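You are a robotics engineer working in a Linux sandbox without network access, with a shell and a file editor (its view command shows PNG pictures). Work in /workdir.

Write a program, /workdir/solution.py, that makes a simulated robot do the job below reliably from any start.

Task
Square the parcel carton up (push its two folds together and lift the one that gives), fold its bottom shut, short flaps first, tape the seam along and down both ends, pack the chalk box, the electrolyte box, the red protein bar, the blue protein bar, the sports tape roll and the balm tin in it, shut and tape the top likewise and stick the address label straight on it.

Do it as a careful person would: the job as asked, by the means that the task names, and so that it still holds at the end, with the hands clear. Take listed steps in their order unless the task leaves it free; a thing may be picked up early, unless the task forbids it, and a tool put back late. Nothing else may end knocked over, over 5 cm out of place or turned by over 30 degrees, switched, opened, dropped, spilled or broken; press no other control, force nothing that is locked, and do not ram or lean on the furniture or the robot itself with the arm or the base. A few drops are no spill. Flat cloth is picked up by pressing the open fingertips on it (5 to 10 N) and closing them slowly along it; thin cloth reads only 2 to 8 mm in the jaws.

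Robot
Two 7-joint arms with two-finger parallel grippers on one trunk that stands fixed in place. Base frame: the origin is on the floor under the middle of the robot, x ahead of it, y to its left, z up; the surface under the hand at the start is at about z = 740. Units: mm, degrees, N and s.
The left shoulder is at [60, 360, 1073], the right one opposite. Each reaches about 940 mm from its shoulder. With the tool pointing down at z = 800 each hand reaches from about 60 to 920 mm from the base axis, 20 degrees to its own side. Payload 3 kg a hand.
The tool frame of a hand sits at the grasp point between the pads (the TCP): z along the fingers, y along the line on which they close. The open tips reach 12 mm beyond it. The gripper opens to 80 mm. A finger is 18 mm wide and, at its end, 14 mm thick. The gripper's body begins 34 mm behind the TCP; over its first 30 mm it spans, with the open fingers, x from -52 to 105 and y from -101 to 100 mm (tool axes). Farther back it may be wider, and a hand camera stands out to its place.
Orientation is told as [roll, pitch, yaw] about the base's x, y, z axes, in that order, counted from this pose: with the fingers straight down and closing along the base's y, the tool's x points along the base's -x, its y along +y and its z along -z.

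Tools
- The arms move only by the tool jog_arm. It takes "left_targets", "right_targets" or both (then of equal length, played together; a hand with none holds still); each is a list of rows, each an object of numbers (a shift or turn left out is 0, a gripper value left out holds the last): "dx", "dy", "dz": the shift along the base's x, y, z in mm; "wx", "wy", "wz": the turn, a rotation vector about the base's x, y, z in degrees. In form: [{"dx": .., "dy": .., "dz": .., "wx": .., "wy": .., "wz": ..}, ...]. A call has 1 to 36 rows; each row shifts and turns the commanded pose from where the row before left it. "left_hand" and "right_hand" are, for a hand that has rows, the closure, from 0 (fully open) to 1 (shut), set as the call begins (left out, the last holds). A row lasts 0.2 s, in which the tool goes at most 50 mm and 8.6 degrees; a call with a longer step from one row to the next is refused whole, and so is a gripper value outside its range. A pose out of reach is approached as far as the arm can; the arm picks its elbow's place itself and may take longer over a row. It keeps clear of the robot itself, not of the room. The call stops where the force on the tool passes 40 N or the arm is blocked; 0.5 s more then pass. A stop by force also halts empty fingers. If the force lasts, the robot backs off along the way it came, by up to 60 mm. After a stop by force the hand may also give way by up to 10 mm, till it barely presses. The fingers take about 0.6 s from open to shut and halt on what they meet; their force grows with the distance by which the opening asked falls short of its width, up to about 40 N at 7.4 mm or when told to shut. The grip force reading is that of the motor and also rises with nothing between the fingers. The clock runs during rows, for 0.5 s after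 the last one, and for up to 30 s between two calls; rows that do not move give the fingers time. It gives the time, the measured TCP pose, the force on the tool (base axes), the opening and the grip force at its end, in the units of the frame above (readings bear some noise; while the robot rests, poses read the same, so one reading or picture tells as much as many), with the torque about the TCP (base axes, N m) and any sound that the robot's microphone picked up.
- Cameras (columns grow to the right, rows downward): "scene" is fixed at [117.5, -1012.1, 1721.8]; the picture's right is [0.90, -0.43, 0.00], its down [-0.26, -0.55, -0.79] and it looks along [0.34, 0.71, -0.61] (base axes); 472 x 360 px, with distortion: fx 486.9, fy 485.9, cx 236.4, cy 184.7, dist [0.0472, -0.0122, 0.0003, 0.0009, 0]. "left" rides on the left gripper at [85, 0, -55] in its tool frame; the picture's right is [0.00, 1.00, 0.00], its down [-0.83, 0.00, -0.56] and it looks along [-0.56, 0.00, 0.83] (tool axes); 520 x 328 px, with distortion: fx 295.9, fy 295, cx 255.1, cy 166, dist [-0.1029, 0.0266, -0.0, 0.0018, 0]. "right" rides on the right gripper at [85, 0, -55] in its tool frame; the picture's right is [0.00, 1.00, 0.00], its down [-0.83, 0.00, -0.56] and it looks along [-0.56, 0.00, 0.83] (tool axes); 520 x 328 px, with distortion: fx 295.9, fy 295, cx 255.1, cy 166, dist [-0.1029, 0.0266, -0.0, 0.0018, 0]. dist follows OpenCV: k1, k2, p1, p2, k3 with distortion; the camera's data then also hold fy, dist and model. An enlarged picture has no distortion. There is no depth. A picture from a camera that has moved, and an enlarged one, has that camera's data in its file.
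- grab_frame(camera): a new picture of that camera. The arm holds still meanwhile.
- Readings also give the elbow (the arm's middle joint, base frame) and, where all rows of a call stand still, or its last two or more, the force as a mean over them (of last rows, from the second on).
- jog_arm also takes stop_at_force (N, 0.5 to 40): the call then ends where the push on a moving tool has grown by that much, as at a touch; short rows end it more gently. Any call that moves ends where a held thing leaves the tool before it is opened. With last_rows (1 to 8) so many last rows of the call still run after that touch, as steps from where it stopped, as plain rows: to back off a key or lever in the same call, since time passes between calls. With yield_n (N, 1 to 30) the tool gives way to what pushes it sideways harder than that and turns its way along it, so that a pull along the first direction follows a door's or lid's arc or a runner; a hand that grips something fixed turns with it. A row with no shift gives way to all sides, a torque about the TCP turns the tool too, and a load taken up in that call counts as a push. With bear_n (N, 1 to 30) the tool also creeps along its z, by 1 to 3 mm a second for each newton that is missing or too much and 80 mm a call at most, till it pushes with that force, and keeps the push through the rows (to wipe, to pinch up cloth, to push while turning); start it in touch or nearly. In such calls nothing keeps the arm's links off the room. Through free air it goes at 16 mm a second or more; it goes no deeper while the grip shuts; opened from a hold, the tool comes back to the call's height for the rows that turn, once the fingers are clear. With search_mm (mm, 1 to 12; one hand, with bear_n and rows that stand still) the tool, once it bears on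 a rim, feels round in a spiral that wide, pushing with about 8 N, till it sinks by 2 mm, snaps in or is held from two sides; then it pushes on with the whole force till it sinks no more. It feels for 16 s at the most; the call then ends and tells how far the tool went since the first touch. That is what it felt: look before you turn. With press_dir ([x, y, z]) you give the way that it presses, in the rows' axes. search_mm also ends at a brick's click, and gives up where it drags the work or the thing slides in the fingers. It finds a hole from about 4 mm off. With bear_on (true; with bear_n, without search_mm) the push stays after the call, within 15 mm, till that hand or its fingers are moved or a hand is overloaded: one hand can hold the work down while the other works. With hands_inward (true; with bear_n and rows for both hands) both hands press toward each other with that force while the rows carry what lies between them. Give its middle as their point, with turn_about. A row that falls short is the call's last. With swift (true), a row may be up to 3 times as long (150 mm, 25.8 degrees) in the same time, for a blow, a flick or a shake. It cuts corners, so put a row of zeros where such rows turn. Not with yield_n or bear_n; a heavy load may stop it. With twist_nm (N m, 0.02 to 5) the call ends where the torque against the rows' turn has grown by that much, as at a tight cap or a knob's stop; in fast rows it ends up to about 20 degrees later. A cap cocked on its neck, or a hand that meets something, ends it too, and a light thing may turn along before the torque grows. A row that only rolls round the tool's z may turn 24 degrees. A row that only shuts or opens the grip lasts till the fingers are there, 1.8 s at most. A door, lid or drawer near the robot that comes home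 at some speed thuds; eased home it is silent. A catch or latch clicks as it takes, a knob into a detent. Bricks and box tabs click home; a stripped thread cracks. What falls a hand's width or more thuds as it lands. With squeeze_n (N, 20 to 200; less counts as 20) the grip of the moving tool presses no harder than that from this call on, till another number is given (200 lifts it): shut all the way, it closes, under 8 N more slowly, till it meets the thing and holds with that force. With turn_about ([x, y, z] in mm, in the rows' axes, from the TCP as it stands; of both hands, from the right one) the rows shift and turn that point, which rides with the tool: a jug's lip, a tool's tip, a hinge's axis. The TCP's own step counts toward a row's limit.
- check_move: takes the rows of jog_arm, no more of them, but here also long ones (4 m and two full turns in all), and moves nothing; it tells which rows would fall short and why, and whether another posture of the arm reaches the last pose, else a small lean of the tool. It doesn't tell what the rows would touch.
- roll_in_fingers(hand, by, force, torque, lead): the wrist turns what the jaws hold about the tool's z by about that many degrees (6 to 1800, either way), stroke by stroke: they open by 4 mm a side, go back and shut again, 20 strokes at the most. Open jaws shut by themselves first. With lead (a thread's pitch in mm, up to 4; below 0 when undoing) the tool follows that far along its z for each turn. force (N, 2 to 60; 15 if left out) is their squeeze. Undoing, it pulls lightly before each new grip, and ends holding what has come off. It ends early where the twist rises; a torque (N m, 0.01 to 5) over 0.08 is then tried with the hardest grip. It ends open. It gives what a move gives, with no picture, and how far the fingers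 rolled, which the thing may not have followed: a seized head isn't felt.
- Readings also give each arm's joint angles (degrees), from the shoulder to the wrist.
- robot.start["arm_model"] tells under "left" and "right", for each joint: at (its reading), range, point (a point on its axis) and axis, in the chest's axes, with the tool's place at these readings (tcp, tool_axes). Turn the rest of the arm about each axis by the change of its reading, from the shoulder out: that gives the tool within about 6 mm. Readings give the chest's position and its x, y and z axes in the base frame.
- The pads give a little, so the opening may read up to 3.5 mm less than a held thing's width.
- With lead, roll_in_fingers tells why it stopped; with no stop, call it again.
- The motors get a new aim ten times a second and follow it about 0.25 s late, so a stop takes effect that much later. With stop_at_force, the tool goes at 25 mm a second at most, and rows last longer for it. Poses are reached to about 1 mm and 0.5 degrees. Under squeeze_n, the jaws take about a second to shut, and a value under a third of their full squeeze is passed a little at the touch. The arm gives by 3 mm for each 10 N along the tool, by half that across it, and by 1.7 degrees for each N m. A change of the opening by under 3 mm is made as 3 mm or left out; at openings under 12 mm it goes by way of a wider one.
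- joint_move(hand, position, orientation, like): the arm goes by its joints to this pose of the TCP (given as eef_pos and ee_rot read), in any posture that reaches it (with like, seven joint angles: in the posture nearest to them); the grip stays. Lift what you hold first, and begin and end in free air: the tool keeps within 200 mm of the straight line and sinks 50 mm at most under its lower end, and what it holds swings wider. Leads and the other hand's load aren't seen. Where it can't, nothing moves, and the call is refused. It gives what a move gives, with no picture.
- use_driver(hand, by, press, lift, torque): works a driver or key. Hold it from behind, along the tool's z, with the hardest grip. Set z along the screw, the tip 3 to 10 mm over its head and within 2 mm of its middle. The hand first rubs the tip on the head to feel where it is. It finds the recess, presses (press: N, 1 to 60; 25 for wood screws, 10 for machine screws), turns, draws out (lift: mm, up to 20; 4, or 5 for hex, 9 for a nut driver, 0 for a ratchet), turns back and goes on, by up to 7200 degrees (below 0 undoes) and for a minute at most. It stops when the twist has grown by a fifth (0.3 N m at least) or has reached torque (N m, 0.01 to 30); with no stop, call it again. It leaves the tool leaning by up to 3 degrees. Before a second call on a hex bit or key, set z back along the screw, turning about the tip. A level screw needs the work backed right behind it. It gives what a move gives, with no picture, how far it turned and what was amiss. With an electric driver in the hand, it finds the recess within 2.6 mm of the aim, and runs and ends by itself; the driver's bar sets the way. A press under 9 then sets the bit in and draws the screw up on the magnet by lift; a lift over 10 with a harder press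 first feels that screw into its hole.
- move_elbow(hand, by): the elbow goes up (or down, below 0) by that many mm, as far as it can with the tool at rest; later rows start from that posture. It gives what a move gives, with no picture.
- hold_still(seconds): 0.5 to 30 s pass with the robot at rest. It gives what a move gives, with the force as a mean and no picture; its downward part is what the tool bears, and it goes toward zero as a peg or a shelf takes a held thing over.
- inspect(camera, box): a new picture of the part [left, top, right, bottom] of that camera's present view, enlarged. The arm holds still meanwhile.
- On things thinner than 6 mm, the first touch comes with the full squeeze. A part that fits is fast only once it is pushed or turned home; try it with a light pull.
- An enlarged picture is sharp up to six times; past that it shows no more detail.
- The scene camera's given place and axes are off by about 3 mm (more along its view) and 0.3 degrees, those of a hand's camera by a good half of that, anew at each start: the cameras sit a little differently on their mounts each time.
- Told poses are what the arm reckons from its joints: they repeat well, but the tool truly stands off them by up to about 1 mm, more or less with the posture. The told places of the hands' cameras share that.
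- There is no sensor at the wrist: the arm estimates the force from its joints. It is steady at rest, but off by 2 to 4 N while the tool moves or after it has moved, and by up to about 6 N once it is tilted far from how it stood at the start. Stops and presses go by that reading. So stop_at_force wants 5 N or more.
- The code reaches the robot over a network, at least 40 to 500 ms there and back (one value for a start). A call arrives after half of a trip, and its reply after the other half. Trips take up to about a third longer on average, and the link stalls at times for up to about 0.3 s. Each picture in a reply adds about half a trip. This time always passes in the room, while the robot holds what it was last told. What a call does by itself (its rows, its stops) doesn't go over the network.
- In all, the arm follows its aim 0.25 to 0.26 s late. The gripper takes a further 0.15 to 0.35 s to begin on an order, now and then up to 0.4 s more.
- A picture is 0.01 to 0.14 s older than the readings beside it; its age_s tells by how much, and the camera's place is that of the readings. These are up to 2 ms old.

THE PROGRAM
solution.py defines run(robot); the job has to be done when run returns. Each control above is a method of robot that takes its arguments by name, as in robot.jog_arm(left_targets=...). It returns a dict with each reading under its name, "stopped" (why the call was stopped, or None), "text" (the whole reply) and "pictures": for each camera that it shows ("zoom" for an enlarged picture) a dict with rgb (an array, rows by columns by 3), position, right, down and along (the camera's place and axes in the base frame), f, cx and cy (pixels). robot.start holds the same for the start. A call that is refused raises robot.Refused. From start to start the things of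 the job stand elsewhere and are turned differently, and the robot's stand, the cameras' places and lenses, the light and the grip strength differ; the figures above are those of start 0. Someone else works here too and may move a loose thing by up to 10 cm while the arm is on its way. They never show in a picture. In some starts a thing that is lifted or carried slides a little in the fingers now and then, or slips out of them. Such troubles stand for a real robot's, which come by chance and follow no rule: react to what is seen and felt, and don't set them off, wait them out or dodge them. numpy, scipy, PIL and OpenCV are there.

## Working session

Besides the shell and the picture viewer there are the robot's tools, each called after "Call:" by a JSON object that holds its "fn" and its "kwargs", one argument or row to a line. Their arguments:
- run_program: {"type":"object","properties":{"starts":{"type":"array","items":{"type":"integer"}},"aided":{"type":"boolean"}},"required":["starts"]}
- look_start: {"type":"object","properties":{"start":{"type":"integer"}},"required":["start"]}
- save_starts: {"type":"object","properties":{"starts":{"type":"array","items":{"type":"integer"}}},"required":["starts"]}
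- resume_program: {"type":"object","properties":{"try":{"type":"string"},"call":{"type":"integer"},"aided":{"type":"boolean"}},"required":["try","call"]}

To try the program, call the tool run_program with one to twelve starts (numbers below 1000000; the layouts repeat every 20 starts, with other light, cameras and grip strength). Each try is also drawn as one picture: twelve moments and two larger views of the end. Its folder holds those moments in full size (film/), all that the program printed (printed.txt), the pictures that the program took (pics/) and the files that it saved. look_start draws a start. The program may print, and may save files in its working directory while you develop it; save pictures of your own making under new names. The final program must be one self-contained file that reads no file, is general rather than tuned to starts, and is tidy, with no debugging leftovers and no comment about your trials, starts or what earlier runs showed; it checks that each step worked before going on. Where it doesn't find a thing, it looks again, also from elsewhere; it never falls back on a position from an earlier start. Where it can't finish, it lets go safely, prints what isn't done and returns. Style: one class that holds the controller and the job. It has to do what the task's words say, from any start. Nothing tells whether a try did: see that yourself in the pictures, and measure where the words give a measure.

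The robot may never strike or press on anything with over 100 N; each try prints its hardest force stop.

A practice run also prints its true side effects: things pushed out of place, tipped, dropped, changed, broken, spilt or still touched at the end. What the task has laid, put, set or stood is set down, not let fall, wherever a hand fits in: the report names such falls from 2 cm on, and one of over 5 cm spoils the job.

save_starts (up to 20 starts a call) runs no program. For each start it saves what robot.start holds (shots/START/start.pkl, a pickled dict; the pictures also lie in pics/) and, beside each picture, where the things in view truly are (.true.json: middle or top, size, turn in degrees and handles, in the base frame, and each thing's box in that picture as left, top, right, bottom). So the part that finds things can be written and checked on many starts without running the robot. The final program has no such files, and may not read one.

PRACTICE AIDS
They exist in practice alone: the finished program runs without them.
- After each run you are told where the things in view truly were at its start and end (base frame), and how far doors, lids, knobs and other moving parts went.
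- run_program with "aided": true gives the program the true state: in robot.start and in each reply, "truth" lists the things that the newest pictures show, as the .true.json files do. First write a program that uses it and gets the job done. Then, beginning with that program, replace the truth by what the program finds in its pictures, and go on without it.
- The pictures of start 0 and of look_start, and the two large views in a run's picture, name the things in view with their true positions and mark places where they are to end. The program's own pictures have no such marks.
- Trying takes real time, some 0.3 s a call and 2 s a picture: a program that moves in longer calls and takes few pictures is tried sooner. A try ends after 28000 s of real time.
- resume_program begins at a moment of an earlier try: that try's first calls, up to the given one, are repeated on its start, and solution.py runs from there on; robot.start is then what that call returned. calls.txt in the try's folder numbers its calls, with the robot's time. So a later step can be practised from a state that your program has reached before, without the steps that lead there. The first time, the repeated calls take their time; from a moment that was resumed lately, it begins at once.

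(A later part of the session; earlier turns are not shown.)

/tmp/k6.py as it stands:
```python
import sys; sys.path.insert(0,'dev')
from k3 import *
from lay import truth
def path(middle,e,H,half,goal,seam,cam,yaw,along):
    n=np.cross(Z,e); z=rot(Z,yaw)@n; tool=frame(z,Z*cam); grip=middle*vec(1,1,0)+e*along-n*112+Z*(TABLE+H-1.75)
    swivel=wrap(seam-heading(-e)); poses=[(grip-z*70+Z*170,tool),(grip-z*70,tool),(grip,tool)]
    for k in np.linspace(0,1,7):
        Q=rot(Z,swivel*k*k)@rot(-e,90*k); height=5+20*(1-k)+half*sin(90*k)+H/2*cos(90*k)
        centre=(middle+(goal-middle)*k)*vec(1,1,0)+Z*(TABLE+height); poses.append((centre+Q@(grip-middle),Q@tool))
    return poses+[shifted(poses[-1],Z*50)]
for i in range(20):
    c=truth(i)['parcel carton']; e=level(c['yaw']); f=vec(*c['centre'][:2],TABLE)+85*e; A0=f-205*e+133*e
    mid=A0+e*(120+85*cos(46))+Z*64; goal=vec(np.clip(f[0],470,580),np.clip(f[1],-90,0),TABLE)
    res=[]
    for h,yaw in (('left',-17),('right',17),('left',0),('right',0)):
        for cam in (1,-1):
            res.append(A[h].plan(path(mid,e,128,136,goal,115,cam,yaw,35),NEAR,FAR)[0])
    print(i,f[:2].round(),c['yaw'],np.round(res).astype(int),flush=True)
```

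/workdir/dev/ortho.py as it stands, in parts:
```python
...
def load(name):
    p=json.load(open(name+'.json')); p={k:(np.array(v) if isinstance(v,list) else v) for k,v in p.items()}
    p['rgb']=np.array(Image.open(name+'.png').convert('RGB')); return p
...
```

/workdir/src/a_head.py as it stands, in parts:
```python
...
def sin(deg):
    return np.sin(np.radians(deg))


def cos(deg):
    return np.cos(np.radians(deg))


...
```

```bash
cd /workdir && cat dev/dbg.py && cat dev/e_label.py && cat dev/mk.sh dev/last.sh dev/lay.py dev/ortho.py dev/k6.py dev/mont.py
```

```text
import json, time
VERBOSE = False; TORQUE = ()
from PIL import Image
def log(*a):
    print(*a, file=open('log.txt', 'a'))
def _keep(self, pic, name):
    Image.fromarray(pic['rgb']).save(f'{name}.png')
    json.dump({k: (v.tolist() if isinstance(v, np.ndarray) else v) for k, v in pic.items() if k != 'rgb'}, open(f'{name}.json', 'w'))
def _state(self, cam='scene', name=None):
    rep = self.robot.grab_frame(camera=cam)
    if name: _keep(self, rep['pictures'][cam], name)
    self.T = {t['name']: t for t in rep.get('truth', [])}
    return self.T
def _trace(self, tag, cam='scene'):
    self.k = getattr(self, 'k', 0) + 1
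    if VERBOSE: log("      ", *[str(self.pose(h)[0].round(1)) for h in HANDS])
    snd = [l for l in self.last['text'].split('\n') if 'heard' in l]
    T = _state(self, cam, f't{self.k:02d}_{tag}')
    c = T.get('parcel carton', {})
    ang = {''.join(w[0] for w in n.split()[2:]) if not n.startswith('parcel carton b') else 'k' + ''.join(w[0] for w in n.split()[3:]): t['now'] for n, t in T.items() if 'now' in t}
    f = lambda h: str(np.round(self.force(h)).astype(int).tolist()).replace(' ', '') + (' T' + str(np.round(self.last[h + '_ft_torque'], 2).tolist()).replace(' ', '') if h in TORQUE else '') + ' o%.1f' % self.opening(h) + ' m%.0f' % np.degrees(np.minimum(self.joints(h) - self.arms[h].low, self.arms[h].high - self.joints(h))).min()
    log(tag, 't%.0f' % self.last['clock'], [int(x) for x in c.get('centre', [])], c.get('yaw'), c.get('tilt'), ' '.join(f'{k}={v:.0f}' for k, v in sorted(ang.items()) if abs(v) > 0.5), 'L', f('left'), 'R', f('right'), *snd)
Packer.trace = _trace; Packer.state = _state; Packer.keep = _keep
_init = Packer.__init__
def _init2(self, robot):
    if 'arm_model' not in robot.start: robot.start['arm_model'] = ARM_MODEL
    _init(self, robot)
Packer.__init__ = _init2
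def truth0(robot):
    return {t['name']: t for t in robot.start['truth']}
ARM_MODEL = {'left': {'at': [1.29, -12.35, 0.11, 143.59, -0.06, 48.71, 1.34], 'range': [[-164.0, 164.0], [-99.0, 99.0], [-164.0, 164.0], [6.0, 174.0], [-164.0, 164.0], [-33.0, 179.0], [-209.0, 119.0]], 'point': [[60.0, 360.0, 0.0], [60.0, 360.0, 0.0], [-7.6, 361.5, 308.7], [73.0, 359.5, 326.3], [416.0, 351.3, 135.3], [416.0, 351.3, 135.3], [504.1, 349.2, 28.3]], 'axis': [[0.0, 0.0, -1.0], [0.0225, 0.9997, 0.0], [0.2139, -0.0048, -0.9768], [0.0244, 0.9997, 0.0004], [-0.7518, 0.0181, 0.6592], [0.0251, 0.9997, 0.0012], [-0.0009, -0.0012, 1.0]], 'slides': [False, False, False, False, False, False, False], 'tcp': [504.2, 349.3, -71.7], 'tool_axes': [[-1.0, 0.0018, -0.0009], [0.0018, 1.0, 0.0012], [0.0009, 0.0012, -1.0]]}, 'right': {'at': [30.84, -3.15, 4.28, 127.99, 0.32, 55.28, 34.98], 'range': [[-164.0, 164.0], [-99.0, 99.0], [-164.0, 164.0], [6.0, 174.0], [-164.0, 164.0], [-33.0, 179.0], [-209.0, 119.0]], 'point': [[60.0, -360.0, 0.0], [60.0, -360.0, 0.0], [45.1, -368.9, 315.5], [112.5, -321.5, 320.0], [409.2, -113.6, 168.3], [409.2, -113.6, 168.3], [481.1, -63.4, 61.1]], 'axis': [[0.0, 0.0, 1.0], [-0.5126, 0.8586, 0.0], [-0.0471, -0.0281, 0.9985], [-0.5752, 0.818, -0.0041], [0.6726, 0.4701, -0.5715], [-0.5726, 0.8198, 0.0005], [-0.0023, -0.001, -1.0]], 'slides': [False, False, False, False, False, False, False], 'tcp': [480.9, -63.5, -38.9], 'tool_axes': [[-1.0, 0.0008, 0.0023], [0.0008, 1.0, -0.001], [-0.0023, -0.001, -1.0]]}}

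def look_at(b, hand, target, along, dist):
    cam = frame(unit(along), np.cross(along, Z) * -1 if abs(unit(along)[2]) < 0.99 else Y); R = cam @ frame(vec(-0.56, 0, 0.83), Y).T
    return target - unit(along) * dist - R @ vec(85, 0, -55), R
def true_pose(b, s, near, hand='right'):
    """centre and seam direction of the standing carton from the truth"""
    T = dict(b.state())
    if sum('pivot' in t and 'flap' in n for n, t in T.items()) < 2:
        b.swing(hand, [(near + vec(60, 0, 450), DOWN)]); T.update(b.state(hand)); b.nudge(hand, vec(0, 250 if hand == 'left' else -250, 0))
    cs = []; ss = []
    for n, t in T.items():
        if 'flap' in n and 'pivot' in t:
            ax = unit(vec(*t['axis'][:2], 0)); long = n.split()[2] in ('front', 'back'); nr = np.cross(ax, Z)
            cs.append([vec(*t['pivot'][:2], TABLE) + k * nr * (87 if long else 121.5) for k in (1, -1)])
            if long: ss.append(ax * np.sign(ax @ s))
    c = np.mean([min(c, key=lambda p: np.linalg.norm((p - near)[:2])) for c in cs], 0)
    s = unit(np.mean(ss, 0)) if ss else s
    log('   pose', c.round(1), round(heading(s), 1), len(cs))
    return c, s
def true_gun(b, near):
    for d in (vec(60, 0, 350), vec(160, 0, 350), vec(0, -60, 380), vec(120, 60, 420)):
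        b.swing('right', [(near + d, DOWN)]); g = b.state('right').get('red tape gun') or b.state().get('red tape gun')
        if g: log('   gun', g['centre'], g['yaw']); return vec(*g['centre']), g['yaw']
JOINTS = ()
_move = Packer.move; _tj = Packer.turn_joints
def _move2(self, *a, **k):
    try: return _move(self, *a, **k)
    finally:
        for h in JOINTS:
            if h in k: log('      q', h[0], np.degrees(self.joints(h)).round().astype(int).tolist(), self.pose(h)[0].round().astype(int).tolist())
def _tj2(self, hand, goal, *a):
    _tj(self, hand, goal, *a)
    if hand in JOINTS: log('      J', np.degrees(goal).round().astype(int).tolist(), '->', np.degrees(self.joints(hand)).round().astype(int).tolist())
Packer.move = _move2; Packer.turn_joints = _tj2
def run(robot):
    b=Packer(robot); c=vec(513,-13,740); s=level(116.8); b.centre=c; b.height=105; far=np.cross(s,Z)
    def lab():
        t=b.T.get('address label')
        if t: d=vec(*t['centre'])-c; log('     ',round(d@s,1),round(d@far,1),t['centre'][2],t['yaw'],t['tilt'],t['foot_top_z'])
    try:
        mid=c-far*44+Z*105; end=mid+s*57
        def hold(h,pitch=40):
            return end-s*np.interp(h,[34,50,70,85,200],[103,98,86,73.5,73.5])+Z*h,frame(s*cos(pitch)-Z*sin(pitch),Z)
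        def wipe(a,h): return mid+s*a+Z*(14.9+h),lean(-s,30)
        b.load['right']=np.array([[0,-10,80,45.]])
        b.swing('right',[hold(130),hold(85),hold(34)]); log(np.degrees(b.joints('right')).round())
        b.set_jaws('left',30); b.swing('left',[wipe(130,90),wipe(45,0),wipe(-50,0)])
        b.trace('over','left'); lab()
        for h in (85,70,50,34):
            b.move(right=hold(h),step=6); b.trace('h%d'%h,'left'); lab()
        b.move(left=wipe(52,15)); b.move(left=wipe(52,-2.5),step=3); b.trace('press','left'); lab()
        b.move(left=wipe(25,-2.5),step=5); b.trace('wipe','left'); lab()
        b.set_jaws('right',16); b.trace('open','right'); lab()
        for k in range(4):
            b.nudge('right',-s*8+Z*2,step=3); b.trace('back','right'); lab()
    except Trouble as t: log('TROUBLE',t); b.trace('x')
#!/bin/bash
cd /workdir; cat src/[a-y]_*.py dev/dbg.py ${1:-dev/e1.py} > solution.py; python3 -c "import ast;ast.parse(open('solution.py').read())"
#!/bin/bash
ls -d /workdir/runs/*/ | sort -V | tail -1
import json,glob,numpy as np
def truth(i):
    T={}
    for f in glob.glob(f'/workdir/shots/{i}/pics/*.true.json'):
        j=json.load(open(f)); j=j if isinstance(j,list) else j.get('things',j)
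        for t in j: T['gun' if 'tape gun' in t['name'] else t['name']]=t
    return T
ITEMS=('chalk box','electrolyte box','red protein bar','blue protein bar','sports tape roll','balm tin')
if __name__=='__main__':
  for i in range(20):
    T=truth(i); c=T['parcel carton']; y=np.radians(c['yaw']); e=np.array([np.cos(y),np.sin(y)]); n=np.array([-e[1],e[0]]); f=np.array(c['centre'][:2])+85*e
    loc=lambda p:(int((np.array(p[:2])-f)@e),int((np.array(p[:2])-f)@n))
    g=T.get('gun'); s=''
    if g:
        a=np.radians(g['yaw']); u=np.array([np.cos(a),np.sin(a)]); v=np.array([-u[1],u[0]]); gc=np.array(g['centre'][:2])
        s=f"{g['name']} yaw {g['yaw']:.0f} at {gc.astype(int)} roll {loc(gc+35*u+8.5*v)} hend {loc(gc-153*u-17.5*v)}"
    it=sorted(loc(T[k]['centre']) for k in ITEMS if k in T)[::-1][:3]
    print(i,f.astype(int),int(c['yaw']),s,'items',it,'feeder',loc(T['label feeder']['centre']) if 'label feeder' in T else None)
import numpy as np, cv2, json
from PIL import Image
def load(name):
    p=json.load(open(name+'.json')); p={k:(np.array(v) if isinstance(v,list) else v) for k,v in p.items()}
    p['rgb']=np.array(Image.open(name+'.png').convert('RGB')); return p
def project(p,P):
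    d=np.asarray(P,float)-p['position']; z=d@p['along']; x=d@p['right']/z; y=d@p['down']/z
    if 'dist' in p:
        k1,k2,p1,p2,k3=p['dist']; r2=x*x+y*y; g=1+r2*(k1+r2*(k2+r2*k3))
        x,y=x*g+2*p1*x*y+p2*(r2+2*x*x), y*g+p1*(r2+2*y*y)+2*p2*x*y
    return np.stack([p['cx']+p['f']*x,p['cy']+p.get('fy',p['f'])*y],-1)
def ortho(p,o,u,v,ur,vr,s=4,grid=10):
    U,W=np.meshgrid(np.arange(ur[0],ur[1],1/s),np.arange(vr[1],vr[0],-1/s))
    uv=project(p,np.array(o)+U[...,None]*np.array(u)+W[...,None]*np.array(v)).astype(np.float32)
    im=cv2.remap(p['rgb'],uv[...,0],uv[...,1],cv2.INTER_CUBIC)
    im=(255*(im/255.)**0.7).astype(np.uint8)
    if grid:
        ov=im.copy()
        for g in range(int(np.ceil(ur[0]/grid))*grid,int(ur[1]),grid):
            cv2.line(ov,(int((g-ur[0])*s),0),(int((g-ur[0])*s),im.shape[0]),(0,255,0),1)
        for g in range(int(np.ceil(vr[0]/grid))*grid,int(vr[1]),grid):
            cv2.line(ov,(0,int((vr[1]-g)*s)),(im.shape[1],int((vr[1]-g)*s)),(0,255,0),1)
        im=cv2.addWeighted(im,0.8,ov,0.2,0)
        for g in range(int(np.ceil(ur[0]/grid/2))*grid*2,int(ur[1]),2*grid): cv2.putText(im,str(g),(int((g-ur[0])*s),10),0,0.35,(255,255,0))
        for g in range(int(np.ceil(vr[0]/grid/2))*grid*2,int(vr[1]),2*grid): cv2.putText(im,str(g),(0,int((vr[1]-g)*s)),0,0.35,(255,255,0))
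    return im
exec(open('dev/kk.py').read())
import time
class R: pass
def fake(ql,qr):
    r=R(); r.start={'chest position':[0,0,1073.2],'arm_model':ARM_MODEL}
    for h,q in (('left',ql),('right',qr)):
        x,Rm=A[h].forward(np.radians(q)[None])[:2]
        r.start[h+'_eef_pos']=x[0]; r.start[h+'_ee_rot']=Rotation.from_matrix(Rm[0]@DOWN).as_euler('xyz',degrees=True); r.start[h+'_joint angles']=np.array(q,float)
    b=Packer(r); b.trace=lambda *a: print('TRACE',*a); return b
if __name__=='__main__':
  c=vec(512,-13,740); s=level(116)
  for gx,gy,gyaw in ((487,-306,2),(637,-306,2),(437,-306,2),(530,-363,-13)):
   for top in (189,105):
    b=fake([-20,-5,0,125,0,55,-20],[-20,-5,0,125,0,55,-20]); b.centre=c; b.height=top
    ql=b.plan('left',[b.astride(c,s,top,0)])[1]
    b=fake(np.degrees(ql),[-20,-5,0,125,0,55,-20]); b.centre=c; b.height=top
    axes=rot(Z,gyaw); grip=vec(gx,gy,769)+axes@GUN_GRIP, axes@GUN_TOOL
    m,q0=b.plan('right',[shifted(grip,Z*150),grip])
    b.load['right']=np.c_[(GUN_BALLS[:, :3] - GUN_GRIP) @ GUN_TOOL, GUN_BALLS[:, 3]]
    w=135.3; g=lambda *a: gun(c,s,top,*a)
    m1,q1=b.plan('right',[g(-w-40,60,12),g(-w,-55,12),g(-w,12,12),g(0,12,0),g(w,12,-48),g(w,-55,-50)],TAPE_POSTURE)
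    t=time.time(); st=[q0]+b.detour('right',q0,q1); t=time.time()-t
    print(gx,top,round(m),round(m1),np.degrees(q0),np.degrees(q1),len(st),[int(b.clearance('right',np.linspace(a,e,30)).min()) for a,e in zip(st,st[1:])],b.clearance('right',np.array([q0,q1])),round(t,2))
import sys
from PIL import Image, ImageDraw
# mont.py out cols scale [-r] files...
out,cols,scale=sys.argv[1],int(sys.argv[2]),float(sys.argv[3]); fs=sys.argv[4:]
rot=False
if fs[0]=='-r': rot=True; fs=fs[1:]
ims=[Image.open(f).convert('RGB') for f in fs]
if rot: ims=[i.rotate(180) for i in ims]
ims=[i.resize((int(i.width*scale),int(i.height*scale)),Image.LANCZOS) for i in ims]
w=max(i.width for i in ims); h=max(i.height for i in ims)
M=Image.new('RGB',(w*cols,h*((len(ims)+cols-1)//cols)))
for k,(i,f) in enumerate(zip(ims,fs)):
    M.paste(i,((k%cols)*w,(k//cols)*h)); ImageDraw.Draw(M).text(((k%cols)*w+3,(k//cols)*h+2),f.split('/')[-1][:-4],fill=(255,255,0))
M.save(out)
```

```bash
cd /workdir && cat dev/e1.py && ls runs | tail -30 && ls runs/077_start30 runs/060_start20 && cat runs/077_start30/truth.json | head -60
```

```text
def run(robot):
    b=Packer(robot); T=truth0(robot)
    def snap(cam,name):
        T.update(b.state(cam,name))
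    try:
        b.move(left=viewpoint(vec(560,340,TABLE),X,10,560),right=viewpoint(vec(600,-400,TABLE),X,10,540))
        snap('left','items'); snap('right','tools'); snap('scene','scene')
        b.move(right=viewpoint(vec(540,-40,TABLE),X,10,500))
        snap('right','flat')
        b.move(right=viewpoint(vec(700,-20,TABLE),X,25,560))
        snap('right','back')
    except Trouble as t: log('TROUBLE',t)
    json.dump(T,open('truth.json','w'))
060_start26
060_start27
060_start28
060_start29
061_start24
062_start24
063_start24
064_start24
065_start24
066_start24
067_start24
068_start24
069_start24
070_start24
071_start24
072_start24
073_start24
074_start24
075_start24
076_start24
077_start30
077_start31
077_start32
077_start33
077_start34
077_start35
077_start36
077_start37
077_start38
077_start39
runs/060_start20:
calls.txt
film
film.png
flat.json
flat.png
items.json
items.png
pics
printed.txt
scene.json
scene.png
solution.py
tools.json
tools.png
truth.json

runs/077_start30:
back.json
back.png
calls.txt
film
film.png
flat.json
flat.png
items.json
items.png
pics
printed.txt
scene.json
scene.png
solution.py
tools.json
tools.png
truth.json
{"parcel carton": {"name": "parcel carton", "centre": [588.0, 15.0, 742.0], "size": [240.0, 101.0, 4.0], "yaw": -90.0, "tilt": 0, "foot_top_z": [740.0, 743.0]}, "chalk box": {"name": "chalk box", "centre": [784.0, 39.0, 757.0], "size": [70.0, 50.0, 34.0], "yaw": 159.0, "tilt": 0, "foot_top_z": [740.0, 774.0]}, "parcel carton inside": {"name": "parcel carton inside", "top": [543.0, 15.0, 828.0], "size": [228.0, 158.0], "yaw": -90.0}, "electrolyte box": {"name": "electrolyte box", "centre": [683.0, 218.0, 753.0], "size": [82.0, 46.0, 26.0], "yaw": -129.0, "tilt": 0, "foot_top_z": [740.0, 766.0]}, "red protein bar": {"name": "red protein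 bar", "centre": [449.0, 349.0, 749.0], "size": [90.0, 32.0, 19.0], "yaw": 103.0, "tilt": 0, "foot_top_z": [740.0, 759.0]}, "blue protein bar": {"name": "blue protein bar", "centre": [548.0, 220.0, 749.0], "size": [90.0, 32.0, 19.0], "yaw": -94.0, "tilt": 0, "foot_top_z": [740.0, 759.0]}, "sports tape roll": {"name": "sports tape roll", "centre": [573.0, 413.0, 752.0], "size": [52.0, 52.0, 25.0], "yaw": -169.0, "tilt": 0, "foot_top_z": [740.0, 765.0]}, "balm tin": {"name": "balm tin", "centre": [742.0, 323.0, 751.0], "size": [52.0, 52.0, 22.0], "yaw": -67.0, "tilt": 0, "foot_top_z": [740.0, 762.0]}, "address label": {"name": "address label", "centre": [663.0, -515.0, 815.0], "size": [76.0, 114.0, 0.0], "yaw": -90.0, "tilt": 0, "foot_top_z": [814.0, 816.0]}, "parcel carton back wall": {"name": "parcel carton back wall", "centre": [588.0, -155.0, 752.0], "moves": "turns", "axis": [-1.0, 0.0, 0.0], "pivot": [588.0, -275.0, 750.0], "now": 178.0, "shut_open": [90.0, 0.0]}, "parcel carton right wall": {"name": "parcel carton right wall", "centre": [588.0, -190.0, 745.0], "moves": "turns", "axis": [-1.0, 0.0, 0.0], "pivot": [588.0, -105.0, 743.0], "now": 2.0, "shut_open": [90.0, 0.0]}, "parcel carton back bottom flap": {"name": "parcel carton back bottom flap", "centre": [494.0, -155.0, 752.0], "handles": [[459.0, -194.0, 752.0]], "moves": "turns", "axis": [0.0, -1.0, 0.0], "pivot": [537.0, -155.0, 752.0], "now": 0.0, "shut_open": [90.0, 0.0]}, "parcel carton right bottom flap": {"name": "parcel carton right bottom flap", "centre": [498.0, -190.0, 745.0], "handles": [[463.0, -163.0, 744.0]], "moves": "turns", "axis": [0.0, 1.0, -0.03], "pivot": [541.0, -190.0, 745.0], "now": -0.0, "shut_open": [90.0, 0.0]}, "parcel carton back top flap": {"name": "parcel carton back top flap",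 "centre": [682.0, -155.0, 752.0], "handles": [[717.0, -155.0, 752.0]], "moves": "turns", "axis": [0.0, 1.0, 0.0], "pivot": [639.0, -155.0, 752.0], "now": 0.0, "shut_open": [90.0, 0.0]}, "red tape gun": {"name": "red tape gun", "centre": [587.0, -356.0, 769.0], "size": [307.0, 125.0, 58.0], "yaw": 2.0, "tilt": 0, "foot_top_z": [740.0, 798.0], "handles": [[494.0, -377.0, 769.0]]}, "parcel carton front bottom flap": {"name": "parcel carton front bottom flap", "centre": [494.0, 15.0, 742.0], "handles": [[459.0, 54.0, 742.0]], "moves": "turns", "axis": [0.0, 1.0, 0.0], "pivot": [537.0, 15.0, 742.0], "now": 0.0, "shut_open": [90.0, 0.0]}, "label feeder": {"name": "label feeder", "centre": [689.0, -515.0, 777.0], "size": [120.0, 118.0, 75.0], "yaw": -90.0, "tilt": 0, "foot_top_z": [740.0, 815.0]}, "parcel carton left bottom flap": {"name": "parcel carton left bottom flap", "centre": [498.0, 50.0, 749.0], "handles": [[463.0, 23.0, 750.0]], "moves": "turns", "axis": [0.0, -1.0, 0.03], "pivot": [541.0, 50.0, 749.0], "now": 0.0, "shut_open": [90.0, 0.0]}, "parcel carton left wall": {"name": "parcel carton left wall", "centre": [588.0, 50.0, 749.0], "moves": "turns", "axis": [-1.0, 0.0, 0.0], "pivot": [588.0, -35.0, 750.0], "now": 2.0, "shut_open": [90.0, 0.0]}}
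```

```bash
cd /workdir && python3 dev/mont.py /tmp/m.png 3 1.0 runs/077_start30/{items,tools,flat,back,scene}.png runs/077_start31/{items,tools,flat,back,scene}.png runs/077_start33/{flat,scene}.png
```

```text
(no output)
```

View /tmp/m.png

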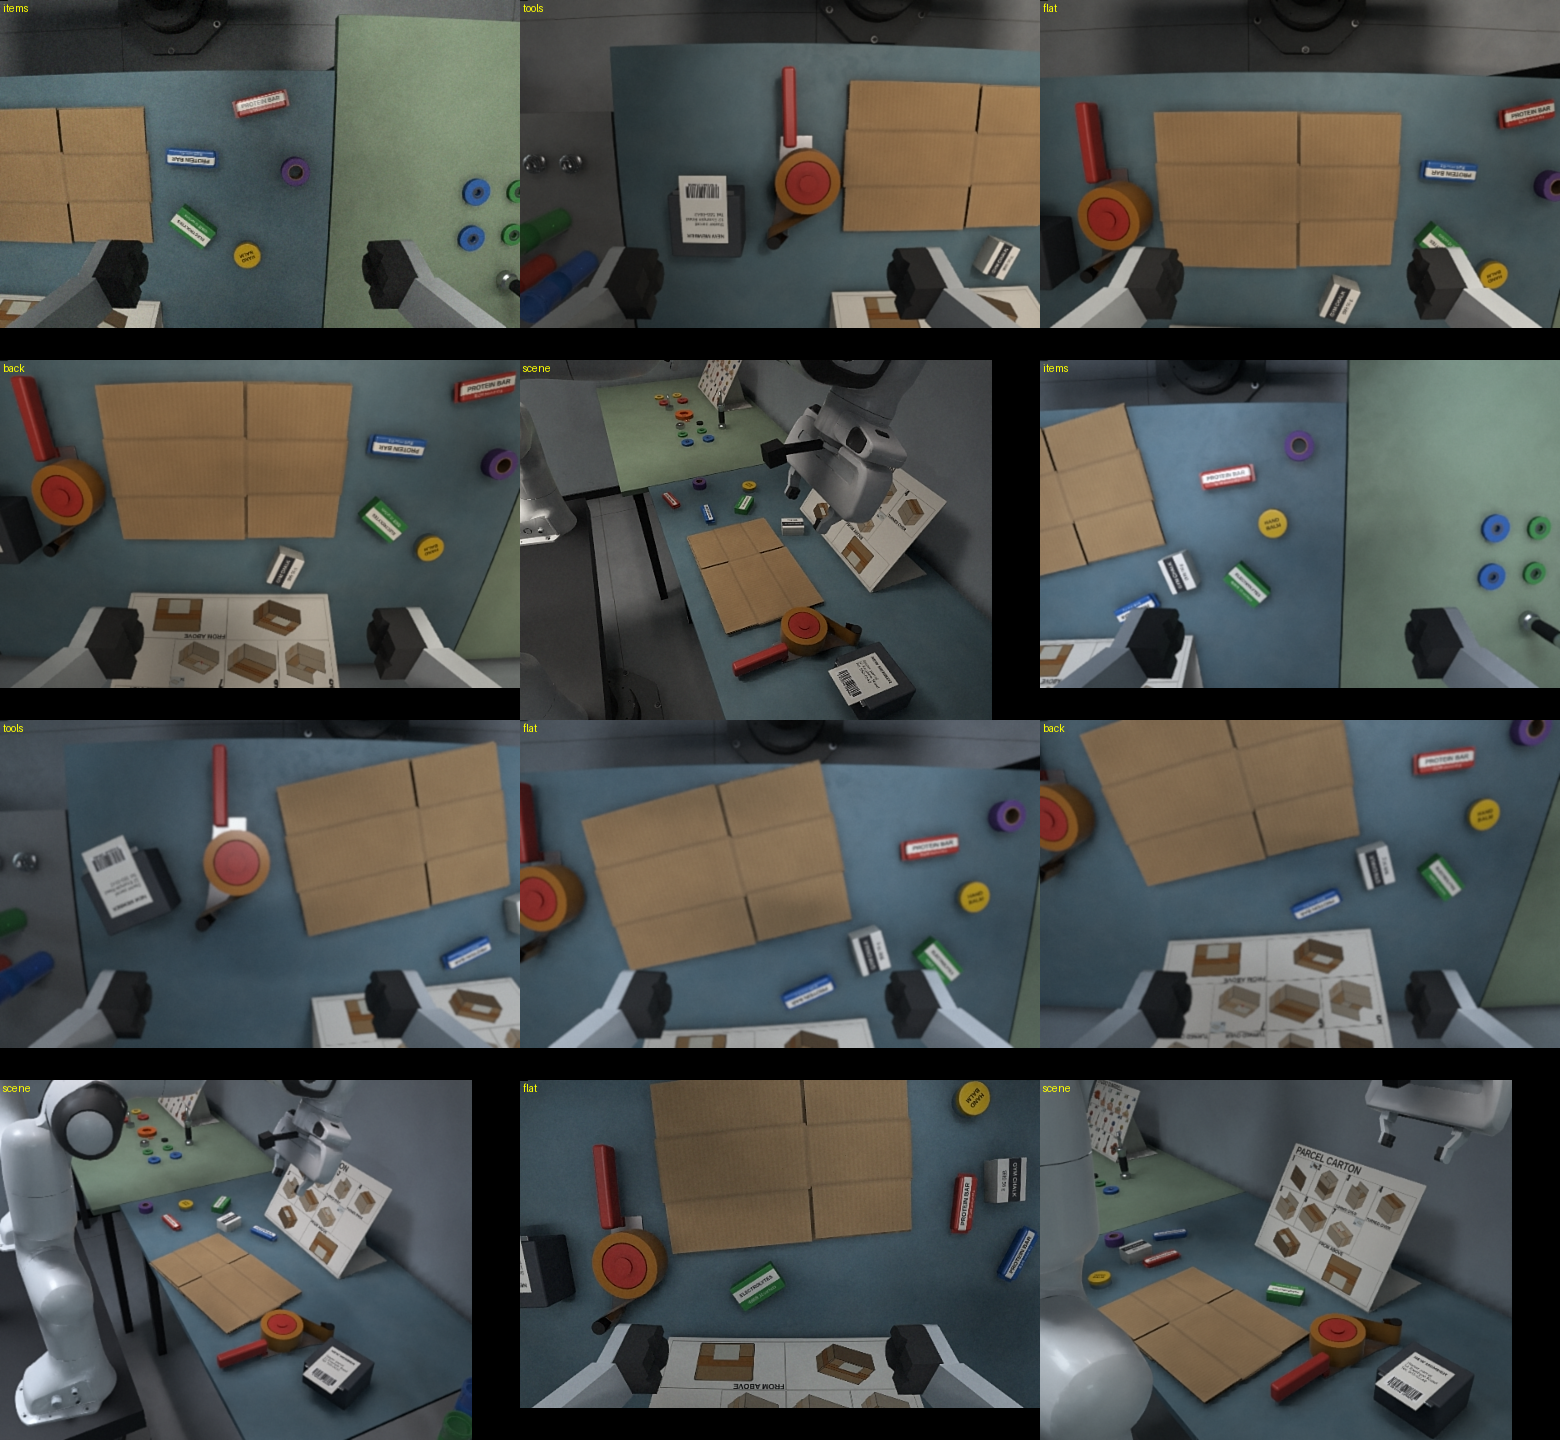

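```bash
cd /workdir && cat > dev/lays.py <<'EOF'
import json,glob,numpy as np,cv2
def rundir(i): return f'/workdir/runs/{"060" if i<10 else "077"}_start{20+i}'
def truth(i):
    T={}
    for f in glob.glob(f'/workdir/shots/{i}/pics/*.true.json'):
        j=json.load(open(f)); j=j if isinstance(j,list) else j.get('things',j)
        for t in j: T[t['name']]=t
    T.update(json.load(open(rundir(i)+'/truth.json')))
    for n in list(T):
        if 'tape gun' in n: T['gun']=T[n]
    return T
ITEMS=('chalk box','electrolyte box','red protein bar','blue protein bar','sports tape roll','balm tin')
def px(p): p=np.array(p,float); return np.stack([(700-p[...,1])*0.28,(1000-p[...,0])*0.28],-1).round().astype(np.int32)
def rect(c,yaw,l,w):
    a=np.radians(yaw); u=np.array([np.cos(a),np.sin(a)]); v=np.array([-u[1],u[0]]); c=np.array(c[:2])
    return np.array([c+u*l/2*i+v*w/2*j for i,j in ((1,1),(1,-1),(-1,-1),(-1,1))])
def draw(i,extra=None):
    T=truth(i); im=np.full((224,400,3),255,np.uint8)
    for x in range(200,1001,100): cv2.line(im,tuple(px([x,700])),tuple(px([x,-750])),(225,225,225) if x!=500 else (170,170,170))
    for y in range(-700,701,100): cv2.line(im,tuple(px([200,y])),tuple(px([1000,y])),(225,225,225) if y else (170,170,170))
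    c=T['parcel carton']; y=np.radians(c['yaw']); e=np.array([np.cos(y),np.sin(y)]); f=np.array(c['centre'][:2])+85*e
    cv2.polylines(im,[px(rect(f,c['yaw'],410,271))],True,(30,110,170))
    for n,col in zip(ITEMS,((90,90,90),(0,160,0),(0,0,255),(255,0,0),(200,0,160),(0,190,220))):
        if n in T: t=T[n]; cv2.fillPoly(im,[px(rect(t['centre'],t['yaw'],*t['size'][:2]))],col)
        else: print(i,'no',n)
    g=T['gun']; a=np.radians(g['yaw']); u=np.array([np.cos(a),np.sin(a)]); v=np.array([-u[1],u[0]]); gc=np.array(g['centre'][:2])
    cv2.circle(im,tuple(px(gc+35*u+8.5*v)),int(55*.28),(0,120,255),-1); cv2.line(im,tuple(px(gc-153*u-17.5*v)),tuple(px(gc-23*u-17.5*v)),(0,0,200),6); cv2.circle(im,tuple(px(gc+141*u-50*v)),4,(0,0,0),-1)
    t=T['label feeder']; cv2.fillPoly(im,[px(rect(t['centre'],t['yaw'],120,118))],(40,40,40))
    for n,t in T.items():
        if 'leaflet' in n or 'instruction' in n or 'sheet' in n: cv2.polylines(im,[px(rect(t['centre'],t['yaw'],*t['size'][:2]))],True,(120,120,120)); 
    cv2.putText(im,str(i),(3,15),0,0.5,(0,0,0))
    if extra: extra(im,T)
    return im
if __name__=='__main__':
    print(sorted({n for i in range(20) for n in truth(i) if not n.startswith('parcel carton')}))
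    cv2.imwrite('/tmp/m.png',np.vstack([np.hstack([draw(4*r+k) for k in range(4)]) for r in range(5)]))
EOF
python3 dev/lays.py
```

```text
['address label', 'balm tin', 'blue protein bar', 'chalk box', 'electrolyte box', 'gun', 'label feeder', 'leaflet', 'red protein bar', 'red tape gun', 'sports tape roll']Traceback (most recent call last):
  File "/workdir/dev/lays.py", line 36, in <module>
    cv2.imwrite('/tmp/m.png',np.vstack([np.hstack([draw(4*r+k) for k in range(4)]) for r in range(5)]))
                                                   ~~~~^^^^^^^
  File "/workdir/dev/lays.py", line 28, in draw
    t=T['label feeder']; cv2.fillPoly(im,[px(rect(t['centre'],t['yaw'],120,118))],(40,40,40))
      ~^^^^^^^^^^^^^^^^
KeyError: 'label feeder'
```

View /tmp/m.png

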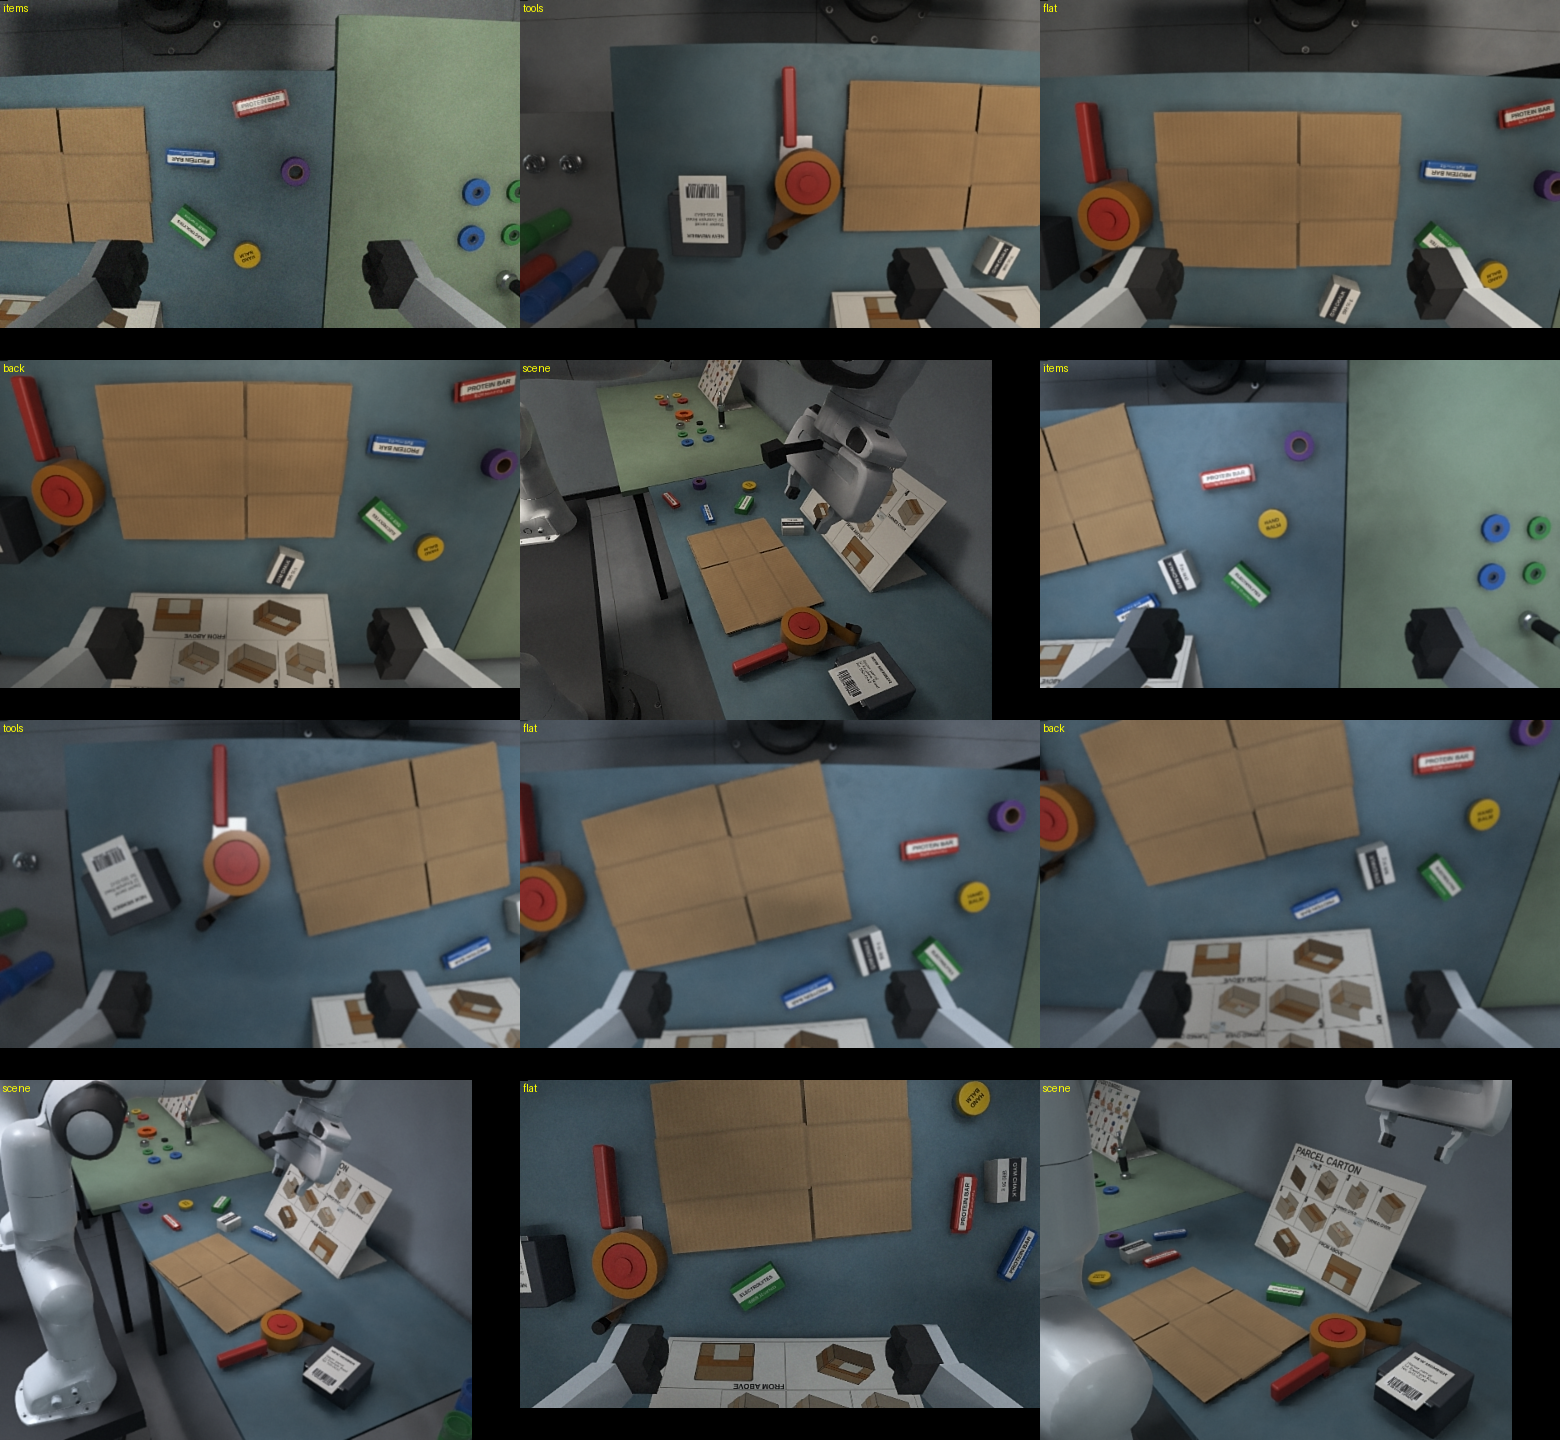

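```bash
cd /workdir && python3 - <<'EOF'
import re
s=open('dev/lays.py').read()
s=s.replace("    return T\nITEMS","""    if 'label feeder' not in T:
        t=T['address label']; a=np.radians(t['yaw']+90); T['label feeder']=dict(t,centre=[t['centre'][0]+26*np.cos(a),t['centre'][1]+26*np.sin(a),777])
    return T
ITEMS""")
s=s.replace("rect(t['centre'],t['yaw'],*t['size'][:2]))],True,(120,120,120)); ","rect(t['centre'],t['yaw'],*t['size'][:2]))],True,(120,120,120)); print(i,t['centre'],t['size'],t['yaw'],t['tilt'])")
open('dev/lays.py','w').write(s)
EOF
python3 dev/lays.py
```

```text
['address label', 'balm tin', 'blue protein bar', 'chalk box', 'electrolyte box', 'gun', 'label feeder', 'leaflet', 'red protein bar', 'red tape gun', 'sports tape roll']
1 [919.0, -65.0, 873.0] [420.0, 193.0, 265.0] -90.0 0
3 [878.0, -144.0, 873.0] [420.0, 193.0, 265.0] -84.0 0
4 [857.0, -25.0, 873.0] [420.0, 193.0, 265.0] -90.0 0
6 [807.0, -25.0, 873.0] [420.0, 193.0, 265.0] -90.0 0Traceback (most recent call last):
  File "/workdir/dev/lays.py", line 38, in <module>
    cv2.imwrite('/tmp/m.png',np.vstack([np.hstack([draw(4*r+k) for k in range(4)]) for r in range(5)]))
                                                   ~~~~^^^^^^^
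  File "/workdir/dev/lays.py", line 28, in draw
    g=T['gun']; a=np.radians(g['yaw']); u=np.array([np.cos(a),np.sin(a)]); v=np.array([-u[1],u[0]]); gc=np.array(g['centre'][:2])
      ~^^^^^^^
KeyError: 'gun'
```

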